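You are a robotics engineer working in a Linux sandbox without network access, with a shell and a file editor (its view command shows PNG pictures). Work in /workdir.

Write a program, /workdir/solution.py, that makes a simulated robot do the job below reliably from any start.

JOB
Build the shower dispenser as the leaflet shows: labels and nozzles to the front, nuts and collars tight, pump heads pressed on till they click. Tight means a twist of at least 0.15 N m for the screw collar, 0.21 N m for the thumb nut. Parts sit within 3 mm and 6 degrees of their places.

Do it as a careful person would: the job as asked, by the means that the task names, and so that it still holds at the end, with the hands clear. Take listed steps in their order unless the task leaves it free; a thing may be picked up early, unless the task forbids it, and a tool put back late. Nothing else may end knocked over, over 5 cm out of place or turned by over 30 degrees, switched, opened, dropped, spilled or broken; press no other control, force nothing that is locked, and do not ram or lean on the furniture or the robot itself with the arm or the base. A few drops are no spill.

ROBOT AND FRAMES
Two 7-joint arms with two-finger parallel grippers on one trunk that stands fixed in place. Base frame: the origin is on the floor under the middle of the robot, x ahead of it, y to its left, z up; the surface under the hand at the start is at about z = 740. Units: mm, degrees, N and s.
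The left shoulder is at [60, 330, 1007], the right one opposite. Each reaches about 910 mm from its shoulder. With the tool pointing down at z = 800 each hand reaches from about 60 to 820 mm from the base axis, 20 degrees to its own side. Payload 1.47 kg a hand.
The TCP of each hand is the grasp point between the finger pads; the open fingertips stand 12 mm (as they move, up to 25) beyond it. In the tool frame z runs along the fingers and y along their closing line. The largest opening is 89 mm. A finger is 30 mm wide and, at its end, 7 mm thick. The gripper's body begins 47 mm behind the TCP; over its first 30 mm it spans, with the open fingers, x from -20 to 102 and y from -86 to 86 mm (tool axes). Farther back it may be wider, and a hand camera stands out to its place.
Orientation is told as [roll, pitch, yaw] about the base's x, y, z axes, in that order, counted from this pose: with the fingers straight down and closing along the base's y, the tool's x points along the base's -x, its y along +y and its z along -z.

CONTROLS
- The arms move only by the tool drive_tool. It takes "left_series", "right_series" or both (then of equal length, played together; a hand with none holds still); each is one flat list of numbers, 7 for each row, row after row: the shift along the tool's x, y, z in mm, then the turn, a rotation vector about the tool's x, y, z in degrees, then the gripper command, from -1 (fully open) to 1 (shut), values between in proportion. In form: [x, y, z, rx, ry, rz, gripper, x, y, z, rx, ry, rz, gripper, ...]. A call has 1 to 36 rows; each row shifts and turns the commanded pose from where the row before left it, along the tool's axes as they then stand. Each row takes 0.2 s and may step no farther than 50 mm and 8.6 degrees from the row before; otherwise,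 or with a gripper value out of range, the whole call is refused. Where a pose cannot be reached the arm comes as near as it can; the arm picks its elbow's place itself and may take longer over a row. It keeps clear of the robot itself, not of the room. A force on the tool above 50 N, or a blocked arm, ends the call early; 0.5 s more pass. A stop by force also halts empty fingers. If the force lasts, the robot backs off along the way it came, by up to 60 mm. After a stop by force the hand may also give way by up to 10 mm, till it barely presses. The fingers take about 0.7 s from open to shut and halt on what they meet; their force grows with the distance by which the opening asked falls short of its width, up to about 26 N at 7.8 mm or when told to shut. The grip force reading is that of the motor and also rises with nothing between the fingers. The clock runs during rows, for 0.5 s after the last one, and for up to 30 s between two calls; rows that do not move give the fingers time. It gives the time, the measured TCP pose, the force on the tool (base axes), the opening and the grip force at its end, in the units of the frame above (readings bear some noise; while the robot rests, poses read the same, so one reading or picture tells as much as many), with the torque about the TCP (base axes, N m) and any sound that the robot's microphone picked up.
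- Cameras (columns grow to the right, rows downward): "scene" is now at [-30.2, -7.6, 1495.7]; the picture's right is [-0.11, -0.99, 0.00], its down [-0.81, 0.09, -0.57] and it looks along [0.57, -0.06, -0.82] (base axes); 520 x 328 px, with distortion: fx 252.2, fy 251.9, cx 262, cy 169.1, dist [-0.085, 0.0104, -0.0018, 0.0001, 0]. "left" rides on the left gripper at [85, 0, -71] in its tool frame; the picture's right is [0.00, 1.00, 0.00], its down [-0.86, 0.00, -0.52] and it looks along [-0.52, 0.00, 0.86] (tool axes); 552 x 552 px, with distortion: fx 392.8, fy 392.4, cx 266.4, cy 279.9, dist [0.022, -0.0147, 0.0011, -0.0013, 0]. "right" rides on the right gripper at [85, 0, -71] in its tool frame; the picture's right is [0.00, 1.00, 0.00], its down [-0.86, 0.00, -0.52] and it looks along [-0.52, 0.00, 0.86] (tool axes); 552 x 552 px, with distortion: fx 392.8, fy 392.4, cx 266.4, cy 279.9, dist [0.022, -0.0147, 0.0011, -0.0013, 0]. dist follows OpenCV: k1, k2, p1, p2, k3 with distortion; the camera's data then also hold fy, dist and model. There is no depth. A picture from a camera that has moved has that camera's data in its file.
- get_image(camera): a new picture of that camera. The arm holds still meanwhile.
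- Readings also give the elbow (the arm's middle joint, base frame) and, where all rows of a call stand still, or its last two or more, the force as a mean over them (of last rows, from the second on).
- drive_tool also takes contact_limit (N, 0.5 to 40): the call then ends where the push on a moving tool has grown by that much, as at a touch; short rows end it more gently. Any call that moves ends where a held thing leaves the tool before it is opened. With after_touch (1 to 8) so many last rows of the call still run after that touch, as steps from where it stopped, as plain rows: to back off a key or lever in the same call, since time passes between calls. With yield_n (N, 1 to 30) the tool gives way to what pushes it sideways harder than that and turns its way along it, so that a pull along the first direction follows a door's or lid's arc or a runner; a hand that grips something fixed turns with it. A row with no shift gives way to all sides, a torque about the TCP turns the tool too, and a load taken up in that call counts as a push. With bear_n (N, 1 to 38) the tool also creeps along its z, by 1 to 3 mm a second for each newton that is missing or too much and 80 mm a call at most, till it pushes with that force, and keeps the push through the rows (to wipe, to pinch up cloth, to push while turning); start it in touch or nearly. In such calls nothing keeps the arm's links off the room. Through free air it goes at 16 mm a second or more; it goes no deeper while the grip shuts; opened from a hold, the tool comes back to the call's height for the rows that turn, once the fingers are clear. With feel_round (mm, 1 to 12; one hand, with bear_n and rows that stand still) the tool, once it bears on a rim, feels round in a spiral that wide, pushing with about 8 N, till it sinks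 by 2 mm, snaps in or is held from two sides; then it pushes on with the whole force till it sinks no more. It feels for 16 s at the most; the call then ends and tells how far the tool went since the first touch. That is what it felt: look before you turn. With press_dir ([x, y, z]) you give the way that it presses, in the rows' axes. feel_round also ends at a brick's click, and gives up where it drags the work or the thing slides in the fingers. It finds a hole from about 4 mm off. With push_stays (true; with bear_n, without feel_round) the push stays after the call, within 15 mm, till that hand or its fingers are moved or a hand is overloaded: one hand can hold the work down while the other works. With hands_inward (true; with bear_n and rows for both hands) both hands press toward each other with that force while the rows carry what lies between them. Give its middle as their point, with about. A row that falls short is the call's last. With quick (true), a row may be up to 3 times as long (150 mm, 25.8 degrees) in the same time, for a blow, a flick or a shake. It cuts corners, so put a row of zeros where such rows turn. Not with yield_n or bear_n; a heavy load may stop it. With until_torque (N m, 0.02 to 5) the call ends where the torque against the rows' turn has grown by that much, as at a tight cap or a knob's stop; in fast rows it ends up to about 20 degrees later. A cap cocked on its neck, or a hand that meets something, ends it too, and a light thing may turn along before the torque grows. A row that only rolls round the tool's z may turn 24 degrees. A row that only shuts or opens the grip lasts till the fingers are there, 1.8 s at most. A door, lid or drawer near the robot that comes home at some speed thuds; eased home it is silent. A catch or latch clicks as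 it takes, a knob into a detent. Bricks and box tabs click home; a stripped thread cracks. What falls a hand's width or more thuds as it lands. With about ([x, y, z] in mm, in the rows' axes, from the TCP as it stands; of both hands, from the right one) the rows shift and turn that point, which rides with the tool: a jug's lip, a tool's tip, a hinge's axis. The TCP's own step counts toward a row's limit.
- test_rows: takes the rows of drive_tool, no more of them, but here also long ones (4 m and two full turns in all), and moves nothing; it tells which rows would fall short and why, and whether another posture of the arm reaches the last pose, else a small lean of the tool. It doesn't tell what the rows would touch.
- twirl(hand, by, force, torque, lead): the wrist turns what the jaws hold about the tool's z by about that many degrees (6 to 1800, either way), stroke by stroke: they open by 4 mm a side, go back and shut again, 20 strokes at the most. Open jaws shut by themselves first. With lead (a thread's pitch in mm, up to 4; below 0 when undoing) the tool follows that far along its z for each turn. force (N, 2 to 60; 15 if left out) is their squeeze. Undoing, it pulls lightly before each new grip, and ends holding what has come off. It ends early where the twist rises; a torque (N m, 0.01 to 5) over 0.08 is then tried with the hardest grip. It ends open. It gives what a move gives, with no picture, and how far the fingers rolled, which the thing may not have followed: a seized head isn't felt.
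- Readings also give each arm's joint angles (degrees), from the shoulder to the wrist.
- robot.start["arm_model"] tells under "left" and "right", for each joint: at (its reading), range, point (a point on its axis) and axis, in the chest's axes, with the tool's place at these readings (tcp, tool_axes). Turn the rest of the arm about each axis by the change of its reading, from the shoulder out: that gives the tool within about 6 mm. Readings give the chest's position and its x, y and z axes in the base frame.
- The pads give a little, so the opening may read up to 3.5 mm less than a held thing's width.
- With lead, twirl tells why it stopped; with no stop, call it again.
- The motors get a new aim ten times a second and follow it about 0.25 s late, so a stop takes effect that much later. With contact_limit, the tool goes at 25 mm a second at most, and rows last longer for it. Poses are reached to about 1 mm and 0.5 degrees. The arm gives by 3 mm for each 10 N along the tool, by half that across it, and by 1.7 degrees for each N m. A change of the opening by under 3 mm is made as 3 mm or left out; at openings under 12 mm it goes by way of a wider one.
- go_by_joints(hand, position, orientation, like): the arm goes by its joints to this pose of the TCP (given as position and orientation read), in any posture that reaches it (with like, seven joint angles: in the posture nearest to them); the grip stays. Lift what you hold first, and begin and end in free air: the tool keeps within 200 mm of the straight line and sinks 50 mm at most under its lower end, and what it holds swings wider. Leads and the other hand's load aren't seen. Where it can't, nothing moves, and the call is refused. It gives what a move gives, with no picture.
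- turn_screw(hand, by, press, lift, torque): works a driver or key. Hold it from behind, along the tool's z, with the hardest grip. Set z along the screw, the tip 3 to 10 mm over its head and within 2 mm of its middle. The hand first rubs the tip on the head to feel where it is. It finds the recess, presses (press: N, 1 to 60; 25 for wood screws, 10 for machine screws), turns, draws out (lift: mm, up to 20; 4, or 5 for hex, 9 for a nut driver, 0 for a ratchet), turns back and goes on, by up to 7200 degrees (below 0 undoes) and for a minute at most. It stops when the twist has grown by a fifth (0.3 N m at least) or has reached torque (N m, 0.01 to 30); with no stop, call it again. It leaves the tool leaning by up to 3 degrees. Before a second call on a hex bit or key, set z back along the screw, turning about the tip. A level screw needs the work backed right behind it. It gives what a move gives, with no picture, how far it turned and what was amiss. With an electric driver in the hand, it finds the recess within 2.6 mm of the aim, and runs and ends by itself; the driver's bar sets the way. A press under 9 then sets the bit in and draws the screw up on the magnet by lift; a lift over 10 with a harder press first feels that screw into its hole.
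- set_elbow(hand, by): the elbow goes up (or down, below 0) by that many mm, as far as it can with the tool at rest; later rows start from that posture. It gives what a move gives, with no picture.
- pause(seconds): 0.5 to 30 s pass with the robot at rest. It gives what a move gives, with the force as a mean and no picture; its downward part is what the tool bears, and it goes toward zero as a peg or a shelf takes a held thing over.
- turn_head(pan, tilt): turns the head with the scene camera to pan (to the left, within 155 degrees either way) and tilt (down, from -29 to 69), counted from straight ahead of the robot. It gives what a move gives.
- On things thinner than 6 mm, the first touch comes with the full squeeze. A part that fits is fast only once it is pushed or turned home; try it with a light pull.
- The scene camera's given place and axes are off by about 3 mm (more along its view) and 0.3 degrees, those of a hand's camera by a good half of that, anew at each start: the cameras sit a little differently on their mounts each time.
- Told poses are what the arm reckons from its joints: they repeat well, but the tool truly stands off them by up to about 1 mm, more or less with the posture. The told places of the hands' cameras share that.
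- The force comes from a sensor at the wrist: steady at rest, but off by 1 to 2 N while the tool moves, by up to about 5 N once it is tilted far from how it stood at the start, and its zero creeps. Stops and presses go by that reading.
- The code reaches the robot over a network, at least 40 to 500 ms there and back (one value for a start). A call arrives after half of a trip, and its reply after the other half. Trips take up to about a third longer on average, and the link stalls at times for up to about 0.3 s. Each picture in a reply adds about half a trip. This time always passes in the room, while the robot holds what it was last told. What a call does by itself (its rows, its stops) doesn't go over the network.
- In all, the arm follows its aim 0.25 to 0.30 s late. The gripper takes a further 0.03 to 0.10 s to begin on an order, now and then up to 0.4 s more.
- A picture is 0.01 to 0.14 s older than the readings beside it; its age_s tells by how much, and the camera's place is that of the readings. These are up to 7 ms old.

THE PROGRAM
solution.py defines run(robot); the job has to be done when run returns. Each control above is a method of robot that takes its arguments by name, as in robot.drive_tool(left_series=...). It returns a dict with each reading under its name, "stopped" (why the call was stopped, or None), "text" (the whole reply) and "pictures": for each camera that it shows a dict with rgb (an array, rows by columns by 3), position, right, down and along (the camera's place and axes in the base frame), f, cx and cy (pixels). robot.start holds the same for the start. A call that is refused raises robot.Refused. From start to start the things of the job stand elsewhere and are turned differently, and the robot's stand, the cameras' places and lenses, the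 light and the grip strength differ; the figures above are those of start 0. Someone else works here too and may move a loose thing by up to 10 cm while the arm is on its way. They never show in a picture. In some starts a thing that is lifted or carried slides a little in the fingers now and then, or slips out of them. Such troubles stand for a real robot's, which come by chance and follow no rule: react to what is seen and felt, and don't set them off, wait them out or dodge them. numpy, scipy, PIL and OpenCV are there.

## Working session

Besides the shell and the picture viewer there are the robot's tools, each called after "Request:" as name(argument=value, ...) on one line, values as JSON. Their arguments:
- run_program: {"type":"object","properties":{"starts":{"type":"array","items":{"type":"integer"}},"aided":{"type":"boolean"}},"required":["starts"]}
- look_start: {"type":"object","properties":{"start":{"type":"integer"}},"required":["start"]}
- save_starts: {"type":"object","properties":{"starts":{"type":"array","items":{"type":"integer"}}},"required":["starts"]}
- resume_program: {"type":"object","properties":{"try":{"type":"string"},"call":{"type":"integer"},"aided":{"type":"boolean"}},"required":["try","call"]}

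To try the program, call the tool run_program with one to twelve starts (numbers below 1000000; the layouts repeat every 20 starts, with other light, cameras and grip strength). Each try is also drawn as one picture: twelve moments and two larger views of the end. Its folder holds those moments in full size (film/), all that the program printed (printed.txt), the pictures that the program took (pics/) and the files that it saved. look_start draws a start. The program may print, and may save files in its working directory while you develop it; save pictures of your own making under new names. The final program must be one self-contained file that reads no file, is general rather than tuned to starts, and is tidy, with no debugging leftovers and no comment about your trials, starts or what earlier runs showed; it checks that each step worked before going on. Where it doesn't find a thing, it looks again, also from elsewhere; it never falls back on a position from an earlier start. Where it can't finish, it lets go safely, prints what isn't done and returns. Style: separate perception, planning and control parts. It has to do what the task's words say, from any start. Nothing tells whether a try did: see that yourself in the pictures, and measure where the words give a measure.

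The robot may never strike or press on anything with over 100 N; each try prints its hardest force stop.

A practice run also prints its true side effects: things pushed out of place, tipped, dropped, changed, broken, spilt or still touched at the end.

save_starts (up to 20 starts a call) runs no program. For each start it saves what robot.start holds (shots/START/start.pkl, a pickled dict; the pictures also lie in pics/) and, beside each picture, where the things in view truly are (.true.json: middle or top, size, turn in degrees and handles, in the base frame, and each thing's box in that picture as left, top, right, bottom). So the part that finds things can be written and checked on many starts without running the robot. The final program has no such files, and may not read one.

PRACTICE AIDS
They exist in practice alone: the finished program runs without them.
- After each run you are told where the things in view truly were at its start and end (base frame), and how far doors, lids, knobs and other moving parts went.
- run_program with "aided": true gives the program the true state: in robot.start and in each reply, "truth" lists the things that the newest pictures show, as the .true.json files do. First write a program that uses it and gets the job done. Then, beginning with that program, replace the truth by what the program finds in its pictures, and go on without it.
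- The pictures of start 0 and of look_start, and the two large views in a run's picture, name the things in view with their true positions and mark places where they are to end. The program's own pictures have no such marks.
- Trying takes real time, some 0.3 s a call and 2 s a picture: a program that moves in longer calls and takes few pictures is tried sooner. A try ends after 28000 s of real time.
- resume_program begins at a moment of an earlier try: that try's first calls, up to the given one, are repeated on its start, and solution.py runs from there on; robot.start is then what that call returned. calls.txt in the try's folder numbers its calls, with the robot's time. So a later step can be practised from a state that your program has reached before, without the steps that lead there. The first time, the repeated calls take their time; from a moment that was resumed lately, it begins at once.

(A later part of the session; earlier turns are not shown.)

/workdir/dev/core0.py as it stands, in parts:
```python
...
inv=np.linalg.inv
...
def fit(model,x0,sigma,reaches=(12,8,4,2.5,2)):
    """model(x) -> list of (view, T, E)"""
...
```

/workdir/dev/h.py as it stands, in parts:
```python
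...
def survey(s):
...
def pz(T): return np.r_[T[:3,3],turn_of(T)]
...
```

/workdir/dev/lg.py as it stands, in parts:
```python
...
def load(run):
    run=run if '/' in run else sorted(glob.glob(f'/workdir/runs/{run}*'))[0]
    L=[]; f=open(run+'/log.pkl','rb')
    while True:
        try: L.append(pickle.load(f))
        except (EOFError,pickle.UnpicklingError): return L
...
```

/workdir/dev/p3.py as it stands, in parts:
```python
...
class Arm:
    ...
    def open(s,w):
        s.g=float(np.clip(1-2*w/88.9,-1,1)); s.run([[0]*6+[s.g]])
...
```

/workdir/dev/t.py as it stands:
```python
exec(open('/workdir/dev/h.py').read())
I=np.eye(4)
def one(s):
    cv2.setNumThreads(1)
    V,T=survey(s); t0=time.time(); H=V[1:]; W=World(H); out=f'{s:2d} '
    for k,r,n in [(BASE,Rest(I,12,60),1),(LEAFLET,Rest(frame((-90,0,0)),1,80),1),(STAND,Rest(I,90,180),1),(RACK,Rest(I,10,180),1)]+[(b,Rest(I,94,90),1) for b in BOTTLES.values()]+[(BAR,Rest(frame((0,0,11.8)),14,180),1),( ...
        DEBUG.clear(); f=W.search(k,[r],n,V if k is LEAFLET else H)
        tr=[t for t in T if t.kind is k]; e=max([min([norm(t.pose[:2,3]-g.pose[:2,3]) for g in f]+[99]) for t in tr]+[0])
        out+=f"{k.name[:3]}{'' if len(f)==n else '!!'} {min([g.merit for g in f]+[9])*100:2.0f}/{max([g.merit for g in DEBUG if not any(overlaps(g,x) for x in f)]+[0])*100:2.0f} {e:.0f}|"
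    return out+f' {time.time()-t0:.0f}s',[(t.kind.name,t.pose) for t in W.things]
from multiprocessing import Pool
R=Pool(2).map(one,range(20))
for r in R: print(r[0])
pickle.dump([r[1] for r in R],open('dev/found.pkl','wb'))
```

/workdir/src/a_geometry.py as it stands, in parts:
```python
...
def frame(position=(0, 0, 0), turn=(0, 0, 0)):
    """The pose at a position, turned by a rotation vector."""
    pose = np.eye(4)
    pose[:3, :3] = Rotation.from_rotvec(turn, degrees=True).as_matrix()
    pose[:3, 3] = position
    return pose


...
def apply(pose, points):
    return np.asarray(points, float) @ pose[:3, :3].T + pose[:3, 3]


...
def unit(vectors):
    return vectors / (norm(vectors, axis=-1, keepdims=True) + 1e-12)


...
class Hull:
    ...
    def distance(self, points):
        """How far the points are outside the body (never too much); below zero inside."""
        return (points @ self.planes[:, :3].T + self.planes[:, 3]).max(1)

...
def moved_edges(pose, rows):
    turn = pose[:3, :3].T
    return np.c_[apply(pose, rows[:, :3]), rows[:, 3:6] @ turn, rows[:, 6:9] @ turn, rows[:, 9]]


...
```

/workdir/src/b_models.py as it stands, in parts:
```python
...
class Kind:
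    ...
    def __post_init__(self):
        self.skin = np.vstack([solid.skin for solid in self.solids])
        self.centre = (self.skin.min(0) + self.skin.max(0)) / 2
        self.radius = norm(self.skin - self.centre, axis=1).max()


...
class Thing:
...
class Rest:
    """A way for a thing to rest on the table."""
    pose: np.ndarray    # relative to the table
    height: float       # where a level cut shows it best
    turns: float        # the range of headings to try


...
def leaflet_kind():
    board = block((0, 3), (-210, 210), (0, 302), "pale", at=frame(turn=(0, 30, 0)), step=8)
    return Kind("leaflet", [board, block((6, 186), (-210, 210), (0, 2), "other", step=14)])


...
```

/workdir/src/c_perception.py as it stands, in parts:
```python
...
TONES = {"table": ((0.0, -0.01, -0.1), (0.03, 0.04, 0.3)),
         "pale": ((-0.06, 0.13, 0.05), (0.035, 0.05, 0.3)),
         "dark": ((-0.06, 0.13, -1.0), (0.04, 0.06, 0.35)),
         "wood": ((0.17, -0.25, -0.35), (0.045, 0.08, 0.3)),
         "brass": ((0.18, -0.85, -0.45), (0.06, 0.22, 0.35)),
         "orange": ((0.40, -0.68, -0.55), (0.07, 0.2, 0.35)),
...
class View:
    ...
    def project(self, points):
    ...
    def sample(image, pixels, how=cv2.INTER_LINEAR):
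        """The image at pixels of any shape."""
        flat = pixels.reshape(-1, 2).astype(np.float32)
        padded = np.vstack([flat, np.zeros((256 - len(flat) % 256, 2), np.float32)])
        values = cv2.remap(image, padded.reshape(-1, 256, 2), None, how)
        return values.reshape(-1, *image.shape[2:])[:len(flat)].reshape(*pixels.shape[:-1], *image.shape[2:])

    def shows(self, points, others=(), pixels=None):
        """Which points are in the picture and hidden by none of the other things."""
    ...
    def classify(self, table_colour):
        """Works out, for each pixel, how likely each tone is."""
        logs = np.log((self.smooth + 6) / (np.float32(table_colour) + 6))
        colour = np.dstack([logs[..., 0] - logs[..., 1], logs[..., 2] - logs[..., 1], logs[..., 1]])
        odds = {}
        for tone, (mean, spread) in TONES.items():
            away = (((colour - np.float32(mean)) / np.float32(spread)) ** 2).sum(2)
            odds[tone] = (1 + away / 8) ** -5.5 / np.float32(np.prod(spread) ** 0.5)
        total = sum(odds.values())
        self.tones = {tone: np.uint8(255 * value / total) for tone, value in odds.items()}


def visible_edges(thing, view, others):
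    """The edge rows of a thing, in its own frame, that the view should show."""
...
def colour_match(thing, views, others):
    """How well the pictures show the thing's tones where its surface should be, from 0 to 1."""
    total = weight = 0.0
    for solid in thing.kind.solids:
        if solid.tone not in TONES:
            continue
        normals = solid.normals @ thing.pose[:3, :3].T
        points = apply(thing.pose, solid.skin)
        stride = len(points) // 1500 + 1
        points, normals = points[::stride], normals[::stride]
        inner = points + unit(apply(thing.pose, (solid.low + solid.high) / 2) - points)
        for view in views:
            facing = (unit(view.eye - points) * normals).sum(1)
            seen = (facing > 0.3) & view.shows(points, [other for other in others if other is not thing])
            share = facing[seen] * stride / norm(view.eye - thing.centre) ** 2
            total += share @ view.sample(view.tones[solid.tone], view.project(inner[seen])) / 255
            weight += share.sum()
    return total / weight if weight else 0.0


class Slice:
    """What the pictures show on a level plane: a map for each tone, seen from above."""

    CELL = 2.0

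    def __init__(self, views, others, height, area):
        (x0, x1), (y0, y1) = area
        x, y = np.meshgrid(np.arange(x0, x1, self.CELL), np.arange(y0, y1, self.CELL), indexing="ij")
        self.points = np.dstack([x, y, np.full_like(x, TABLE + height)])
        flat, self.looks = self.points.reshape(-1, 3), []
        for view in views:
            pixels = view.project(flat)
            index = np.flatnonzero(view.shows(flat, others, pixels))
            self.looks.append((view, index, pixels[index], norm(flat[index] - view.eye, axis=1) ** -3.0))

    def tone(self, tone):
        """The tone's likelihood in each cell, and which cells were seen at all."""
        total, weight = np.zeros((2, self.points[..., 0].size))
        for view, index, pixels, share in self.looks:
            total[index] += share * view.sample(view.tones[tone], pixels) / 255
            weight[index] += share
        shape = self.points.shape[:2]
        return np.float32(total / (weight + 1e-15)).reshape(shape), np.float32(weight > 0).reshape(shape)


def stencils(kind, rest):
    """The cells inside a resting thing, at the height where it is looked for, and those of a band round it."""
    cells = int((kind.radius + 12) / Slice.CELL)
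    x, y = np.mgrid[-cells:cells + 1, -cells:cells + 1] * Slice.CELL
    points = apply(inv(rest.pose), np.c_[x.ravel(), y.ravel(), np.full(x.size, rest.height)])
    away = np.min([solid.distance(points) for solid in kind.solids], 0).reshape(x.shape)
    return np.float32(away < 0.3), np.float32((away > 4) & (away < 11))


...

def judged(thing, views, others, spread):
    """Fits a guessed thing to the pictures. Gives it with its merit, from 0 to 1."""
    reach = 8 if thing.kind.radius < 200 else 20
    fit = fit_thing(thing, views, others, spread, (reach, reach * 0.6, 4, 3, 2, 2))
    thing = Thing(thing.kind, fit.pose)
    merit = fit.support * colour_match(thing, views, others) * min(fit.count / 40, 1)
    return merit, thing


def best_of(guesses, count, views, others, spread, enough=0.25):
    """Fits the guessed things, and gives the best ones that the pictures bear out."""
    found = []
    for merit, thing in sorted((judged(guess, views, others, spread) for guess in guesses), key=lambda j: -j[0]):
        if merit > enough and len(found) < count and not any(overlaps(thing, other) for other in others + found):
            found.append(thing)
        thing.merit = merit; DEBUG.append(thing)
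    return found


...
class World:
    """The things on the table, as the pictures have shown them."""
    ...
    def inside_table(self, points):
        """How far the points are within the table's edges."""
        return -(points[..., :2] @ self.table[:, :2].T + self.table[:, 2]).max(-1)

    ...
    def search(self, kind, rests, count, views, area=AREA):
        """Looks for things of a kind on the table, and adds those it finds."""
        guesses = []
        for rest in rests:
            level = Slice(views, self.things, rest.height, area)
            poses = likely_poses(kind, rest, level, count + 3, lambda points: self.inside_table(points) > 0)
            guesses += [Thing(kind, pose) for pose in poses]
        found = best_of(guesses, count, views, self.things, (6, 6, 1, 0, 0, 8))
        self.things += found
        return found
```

View /workdir/v/a.png

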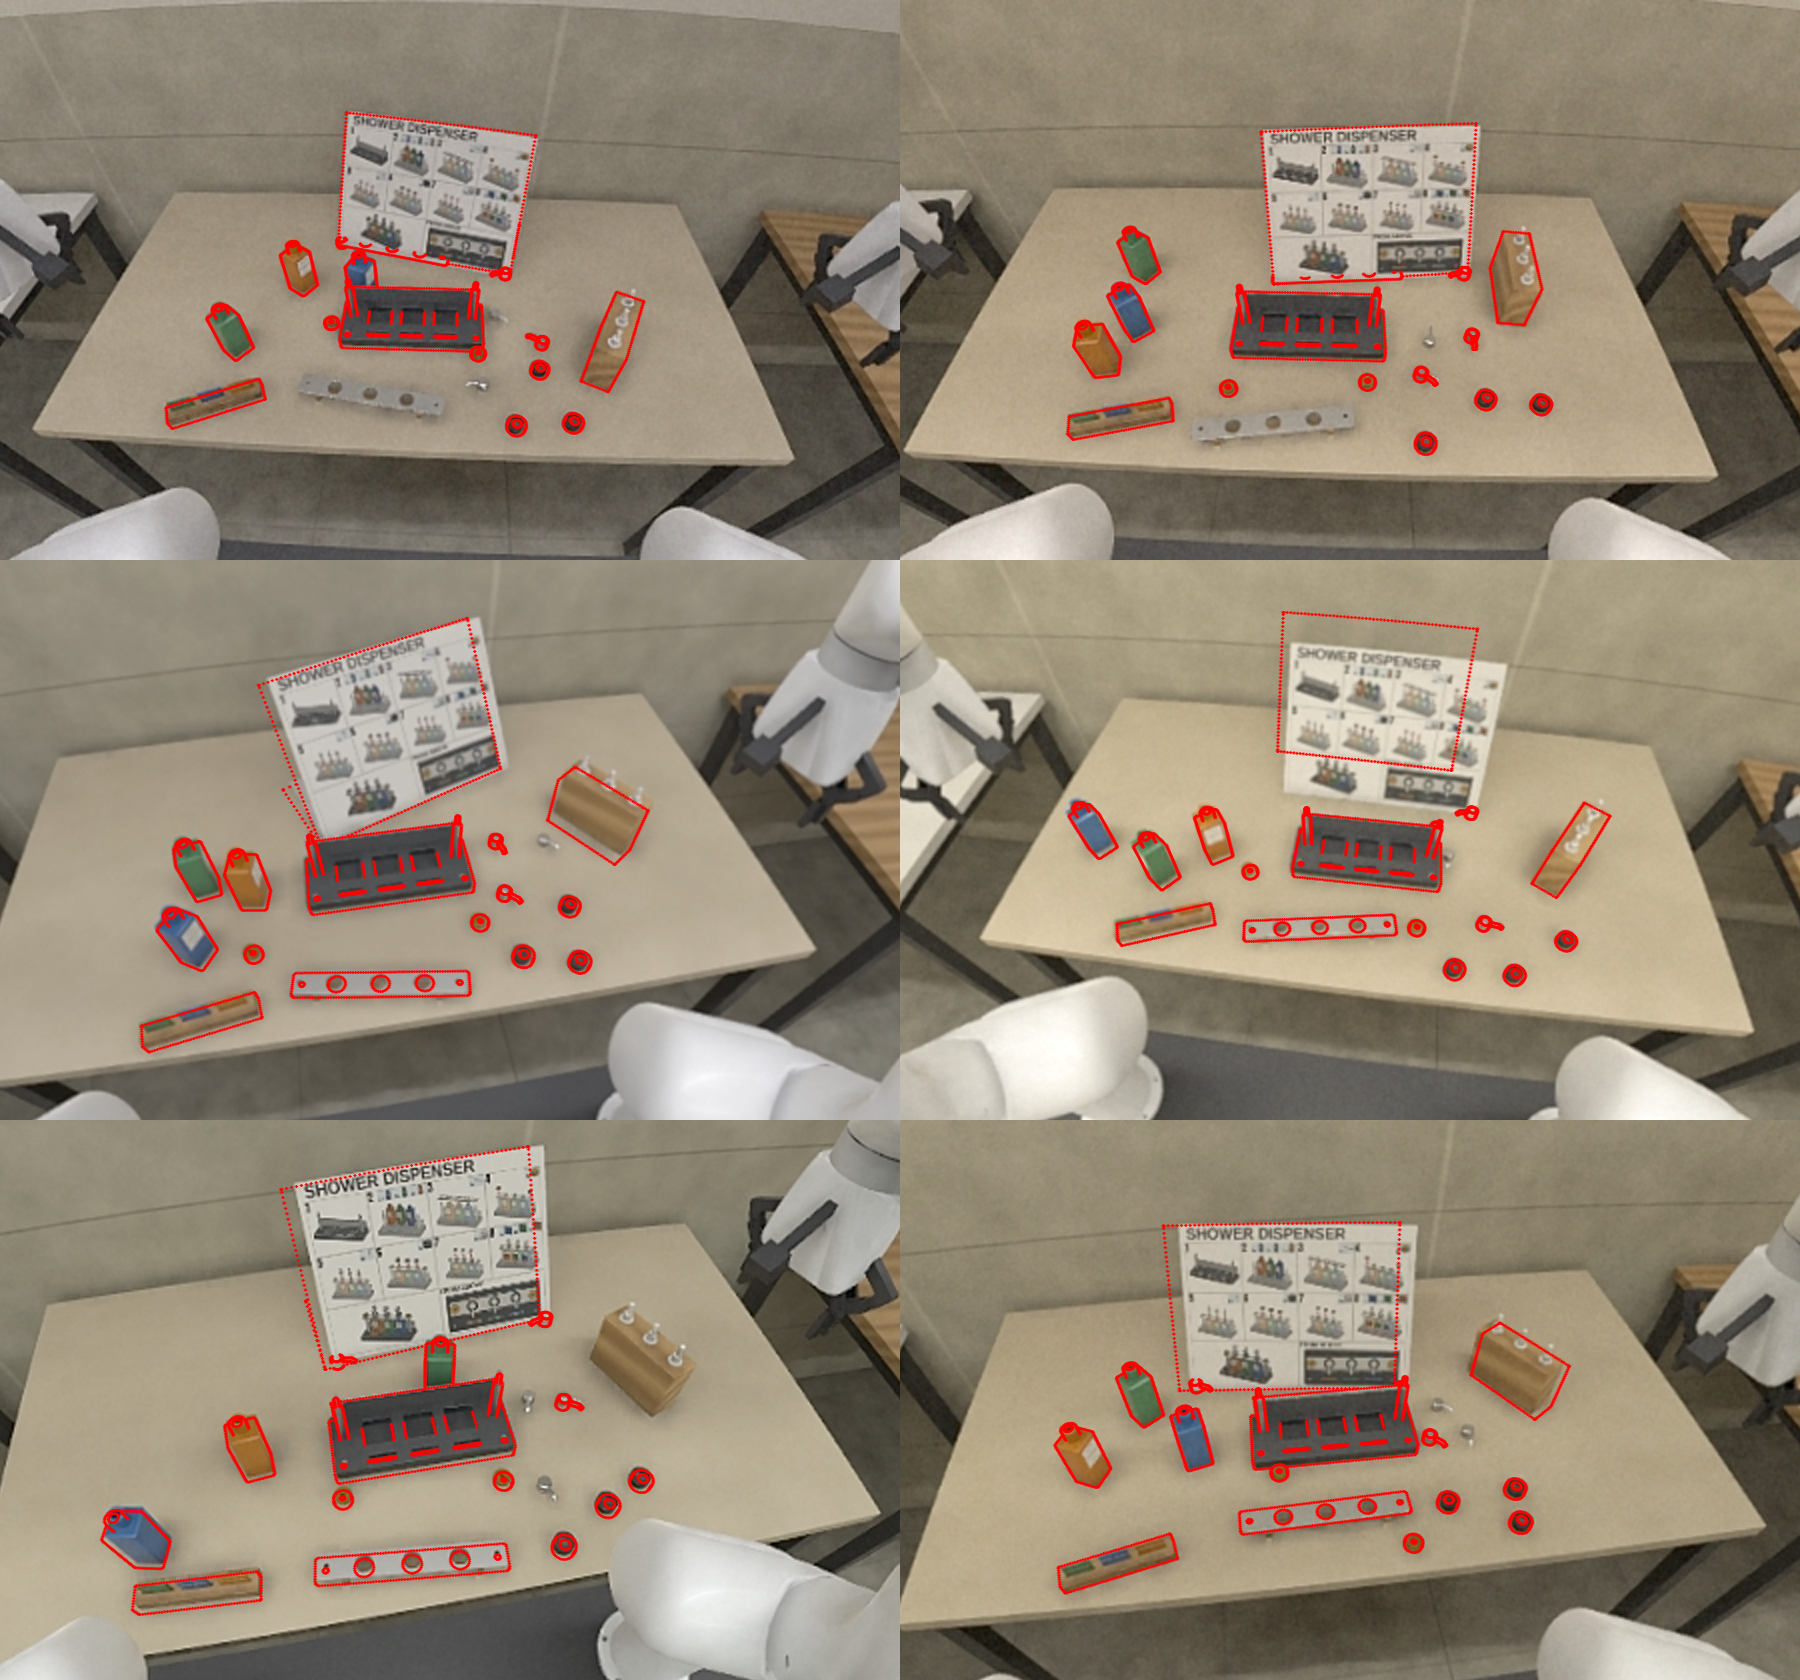

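```bash
cd /workdir; python3 - <<'E'
s=open('src/c_perception.py').read()
s=s.replace('''        self.tones = {tone: np.uint8(255 * value / total) for tone, value in odds.items()}
''','''        odds["paper"] = total - odds["table"] - odds["wood"]
        self.tones = {tone: np.uint8(np.clip(255 * value / total, 0, 255)) for tone, value in odds.items()}
''')
s=s.replace('''        if solid.tone not in TONES:
            continue
''','''        if solid.tone != thing.kind.tone:
            continue
''')
s=s.replace('''class Slice:''','''def colour_spill(thing, views, others):
    """How much of the thing's tone the pictures show just outside its outline, from 0 to 1."""
    values = [np.zeros(1)]
    for view in views:
        rows = visible_edges(Thing(thing.kind, thing.pose), view, [o for o in others if o is not thing])
        rows = moved_edges(thing.pose, rows)
        out = unit(np.cross(rows[:, 3:6], rows[:, :3] - view.eye))
        beside = rows[:, :3] + 4 * out * np.sign((out * rows[:, 6:9]).sum(1))[:, None]
        beyond = beside + 2 * thing.kind.radius * unit(beside - view.eye)
        clear = view.shows(beyond, [thing]) if len(rows) else []
        values.append(view.sample(view.tones[thing.kind.tone], view.project(beside[clear])) / 255)
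    return np.concatenate(values).mean()


class Slice:''')
a=s.index('def stencils'); b=s.index('def judged')
s=s[:a]+'''def stencils(kind, pose, height):
    """The cells inside a resting thing at a height, and those of a band round it."""
    cells = int((kind.radius + 12) / Slice.CELL)
    x, y = np.mgrid[-cells:cells + 1, -cells:cells + 1] * Slice.CELL
    points = apply(inv(pose), np.c_[x.ravel(), y.ravel(), np.full(x.size, height)])
    away = np.min([solid.distance(points) for solid in kind.solids], 0).reshape(x.shape)
    return np.float32(away < 0.3), np.float32((away > 4) & (away < 11))


def likely_poses(kind, rest, levels, count, allowed):
    """The best few poses, by tone alone, of a kind that rests in a given way."""
    yaws = np.arange(-rest.turns / 2, rest.turns / 2 + 0.1, min(15.0, 600 / kind.radius))
    scores = np.zeros((len(yaws), *levels[0].points.shape[:2]), np.float32)
    for level, height in zip(levels, rest.heights):
        maps = level.tone(kind.tone)
        for sign, shape in zip((1, -1), stencils(kind, rest.pose, height)):
            for score, yaw in zip(scores, yaws):
                turn = cv2.getRotationMatrix2D((len(shape) // 2,) * 2, float(yaw), 1)
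                turned = cv2.warpAffine(shape, turn, shape.shape)
                total, cover = (cv2.filter2D(image, -1, turned, borderType=cv2.BORDER_CONSTANT) for image in maps)
                score += sign * total / np.maximum(cover, 0.7 * turned.sum()) / len(levels)
    places = levels[0].points * (1, 1, 0) + (0, 0, TABLE)
    best, which, poses = scores.max(0) * allowed(places), scores.argmax(0), []
    while len(poses) < count and best.max() > 0.15:
        cell = np.unravel_index(best.argmax(), best.shape)
        poses.append(frame(places[cell], (0, 0, yaws[which[cell]])) @ rest.pose)
        best[norm(places - places[cell], axis=2) < 18] = 0
    return poses


def overlaps(thing, other):
    """Whether two things would take up the same room."""
    if norm(thing.centre - other.centre) > thing.kind.radius + other.kind.radius:
        return False
    points = apply(inv(other.pose) @ thing.pose, thing.kind.flesh)
    return sum((solid.distance(points) < 0).sum() for solid in other.kind.solids) > 3


'''+s[b:]
s=s.replace('''    merit = fit.support * colour_match(thing, views, others) * min(fit.count / 40, 1)
    return merit, thing''','''    colour = colour_match(thing, views, others) * (1 - colour_spill(thing, views, others))
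    return fit.support * colour * min(fit.count / 40, 1), thing''')
s=s.replace('''            level = Slice(views, self.things, rest.height, area)
            poses = likely_poses(kind, rest, level, count + 3,''','''            levels = [Slice(views, self.things, height, area) for height in rest.heights]
            poses = likely_poses(kind, rest, levels, count + 3,''').replace('enough=0.25','enough=0.2')
open('src/c_perception.py','w').write(s)
s=open('src/b_models.py').read()
s=s.replace('''    height: float       # where a level cut shows it best''','''    heights: tuple      # where level cuts show it best''')
s=s.replace('''        self.centre = (self.skin''','''        self.flesh = np.vstack([solid.skin - solid.normals * min(3, (solid.high - solid.low).min() / 2)
                                for solid in self.solids])[::2]
        self.tone = self.solids[0].tone
        self.centre = (self.skin''')
s=s.replace('(0, 302), "pale"','(0, 302), "paper"')
open('src/b_models.py','w').write(s)
s=open('dev/t.py').read()
s=s.replace("Rest(I,12,60)","Rest(I,(12,),50)").replace("Rest(frame((-90,0,0)),1,80)","Rest(frame((-90,0,0)),(1,),70)").replace("Rest(I,90,180)","Rest(I,(5,98),180)").replace("Rest(I,10,180)","Rest(I,(10,),180)").replace("Rest(I,94,90)","Rest(I,(5,94),90)").replace(",14,180)",",(14,),180)").replace("Rest(I,10,0)","Rest(I,(10,),0)").replace("Rest(I,12,0)","Rest(I,(12,),0)").replace("Rest(I,13,360)","Rest(I,(13,),360)")
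open('dev/t.py','w').write(s)
E
time OMP_NUM_THREADS=1 OPENBLAS_NUM_THREADS=1 python3 dev/t.py
```

```text
 0 bas 58/ 0 0|lea 31/ 0 0|sta 68/ 0 0|rac 46/ 0 0|ora 62/ 0 2|gre 62/ 0 2|blu 66/ 0 1|loc 58/ 0 2|thu 81/ 0 0|scr 71/27 1|pum!! 52/31 99| 22s
 1 bas 65/ 0 0|lea 33/ 0 0|sta 63/ 0 0|rac 60/ 0 0|ora 72/ 0 2|gre 77/ 0 2|blu 78/ 0 1|loc 59/54 2|thu 84/ 0 2|scr 79/23 2|pum 45/33 2| 21s
 2 bas 63/ 0 0|lea 32/ 0 0|sta 68/ 0 0|rac 58/ 0 0|ora 64/ 0 1|gre 71/ 0 1|blu 65/ 0 1|loc 57/ 0 1|thu 72/ 0 1|scr 71/29 1|pum 45/35 1| 21s
 3 bas 55/ 0 0|lea 31/ 0 0|sta 65/ 5 0|rac 59/ 0 0|ora 73/ 0 0|gre 86/ 0 0|blu 62/ 0 0|loc 56/ 0 1|thu 65/ 0 0|scr 79/13 2|pum!! 48/28 77| 22s
 4 bas 69/ 0 0|lea 75/ 0 0|sta 58/ 9 0|rac 74/ 0 0|ora 51/ 0 1|gre 75/ 0 1|blu 75/ 0 1|loc 59/ 0 1|thu 77/ 0 0|scr 72/ 7 0|pum!! 50/38 99| 20s
 5 bas 60/ 0 0|lea 28/ 0 0|sta 64/ 0 0|rac 66/ 0 0|ora 74/ 0 0|gre 60/ 0 1|blu 83/ 0 1|loc 60/ 0 1|thu 84/ 0 0|scr 86/23 2|pum 43/25 2| 21s
 6 bas 54/ 0 0|lea 22/ 0 0|sta 66/ 0 0|rac 60/ 0 0|ora 70/ 0 2|gre 78/ 0 0|blu 65/ 0 1|loc 51/41 1|thu 66/ 0 0|scr 66/25 3|pum 37/31 3| 22s
 7 bas 49/ 0 0|lea 61/ 0 0|sta 63/13 0|rac 69/ 0 0|ora 79/ 0 1|gre 73/ 0 1|blu 66/ 0 2|loc 46/ 0 1|thu 49/ 0 0|scr 69/19 3|pum!! 900/37 99| 21s
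 8 bas 65/ 0 0|lea 26/ 0 0|sta 71/ 0 0|rac 61/ 0 0|ora 66/ 0 1|gre 78/ 0 0|blu 79/ 0 0|loc 66/ 0 1|thu 80/ 0 0|scr 82/20 0|pum!! 44/29 81| 20s
 9 bas 69/ 0 0|lea 74/ 0 0|sta 68/ 0 0|rac 68/ 0 0|ora 76/ 0 1|gre 77/ 0 0|blu 67/ 0 0|loc 69/ 0 0|thu 87/ 0 0|scr 72/19 0|pum!! 27/40 99| 21s
10 bas 68/ 0 0|lea 76/32 0|sta 60/ 5 0|rac 68/ 0 0|ora 77/ 0 1|gre 76/ 0 1|blu 81/ 0 1|loc 55/ 0 1|thu 80/ 0 0|scr 54/ 7 2|pum!! 48/40 99| 21s
11 bas 60/ 0 0|lea 65/ 0 0|sta 69/ 5 0|rac 63/ 0 0|ora 65/ 0 1|gre 49/ 0 0|blu 68/ 0 1|loc 60/ 0 1|thu 81/ 0 0|scr 72/ 7 1|pum!! 900/35 99| 21s
12 bas 64/ 0 0|lea 80/ 0 0|sta 61/ 0 0|rac 62/ 0 0|ora 63/ 0 2|gre 59/ 0 1|blu 80/ 0 1|loc 63/ 0 2|thu 85/ 0 2|scr 69/14 1|pum!! 47/37 99| 20s
13 bas 59/ 0 0|lea 52/ 0 0|sta 64/ 4 0|rac 50/ 0 0|ora 71/ 0 1|gre 62/ 0 1|blu 69/ 0 1|loc 66/ 0 1|thu 56/ 0 0|scr 53/ 9 2|pum!! 44/41 99| 20s
14 bas 58/ 0 0|lea 24/ 0 0|sta 72/11 0|rac 60/ 0 0|ora 61/ 0 1|gre 71/ 0 1|blu 68/ 0 1|loc 48/30 0|thu 71/ 0 3|scr 77/24 3|pum 31/23 99| 20s
15 bas 52/ 0 0|lea 60/ 0 0|sta 60/ 0 0|rac 64/ 0 0|ora 60/ 0 1|gre 66/ 0 0|blu 83/ 0 0|loc 52/ 0 1|thu 66/ 0 0|scr 77/ 4 3|pum!! 45/34 93| 20s
16 bas 61/ 0 0|lea 74/ 0 0|sta 67/ 8 0|rac 59/ 0 0|ora 59/ 0 1|gre 71/ 0 1|blu 73/ 0 1|loc 58/ 0 1|thu 72/ 0 1|scr 66/15 2|pum!! 900/31 99| 21s
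17 bas 55/ 0 0|lea 22/ 0 0|sta 65/ 0 0|rac 58/ 0 0|ora 61/ 0 1|gre 68/ 0 0|blu 74/ 0 1|loc 55/32 0|thu 79/ 0 1|scr 88/23 1|pum 40/31 1| 21s
18 bas 68/ 0 0|lea 77/ 0 0|sta 74/ 0 0|rac 60/ 0 0|ora 71/ 0 2|gre 83/ 0 1|blu 85/ 0 0|loc 62/ 0 2|thu 91/ 0 2|scr 84/14 2|pum!! 900/41 99| 19s
19 bas 65/ 0 0|lea 60/ 0 0|sta 68/ 6 0|rac 64/ 0 0|ora 76/ 0 1|gre 75/ 0 0|blu 74/ 0 1|loc 53/ 0 1|thu 72/ 0 0|scr 80/10 1|pum!! 41/42 99| 20s
real	3m53.946s
user	6m57.377s
sys	0m7.465s
```

```bash
cd /workdir; cat > dev/t2.py <<'E'
exec(open('/workdir/dev/h.py').read())
F=pickle.load(open('dev/found.pkl','rb')); I=np.eye(4)
K={k.name:k for k in [BASE,LEAFLET,STAND,RACK,BAR,NUT,COLLAR,HEAD,*BOTTLES.values()]}
ims=[]
for s in (18,0):
    V,T=survey(s); th=[Thing(K[n],p) for n,p in F[s] if n!='pump head']
    W=World(V[1:]); W.things=th
    L=Slice(V[1:],th,13,W.AREA); a,b=L.tone('pale'); im=np.dstack([a*255,a*255,a*255+(1-b)*90]).astype(np.uint8)
    for P in likely_poses(HEAD,Rest(I,(13,),360),[L],10,lambda p:W.inside_table(p)>0):
        print(s,P[:2,3]); cv2.circle(im,(int((P[1,3]+780)/2),int((P[0,3]-120)/2)),10,(0,255,0),1)
    ims.append(cv2.resize(im[::-1,::-1],None,fx=1.2,fy=1.2))
    if s==0:
        L=Slice(V,th[:1],1,W.AREA); a,b=L.tone('paper'); im=np.dstack([a*255,a*255,a*255+(1-b)*90]).astype(np.uint8)
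        for P in likely_poses(LEAFLET,Rest(frame((-90,0,0)),(1,),70),[L],3,lambda p:W.inside_table(p)>0): print(pz(P))
        ims.append(cv2.resize(im[::-1,::-1],None,fx=1.2,fy=1.2))
cv2.imwrite('v/a.png',np.vstack(ims))
E
python3 dev/t2.py
```

```text
18 [366. 122.]
18 [384. -24.]
18 [ 730. -274.]
18 [366. -28.]
18 [364. 140.]
18 [ 896. -262.]
18 [698. 122.]
18 [362. 158.]
18 [ 562. -264.]
18 [702.  86.]
0 [ 732. -346.]
0 [ 546. -254.]
0 [654.  22.]
0 [668. -46.]
0 [660. -18.]
0 [658.   4.]
0 [ 688. -150.]
0 [650.  40.]
0 [710.  58.]
0 [670. -64.]
[ 681.5  -154.37  740.      0.      0.     10.48]
[ 679.5  -136.37  740.      0.      0.     10.48]
[ 675.5  -118.37  740.      0.      0.     10.48]
```

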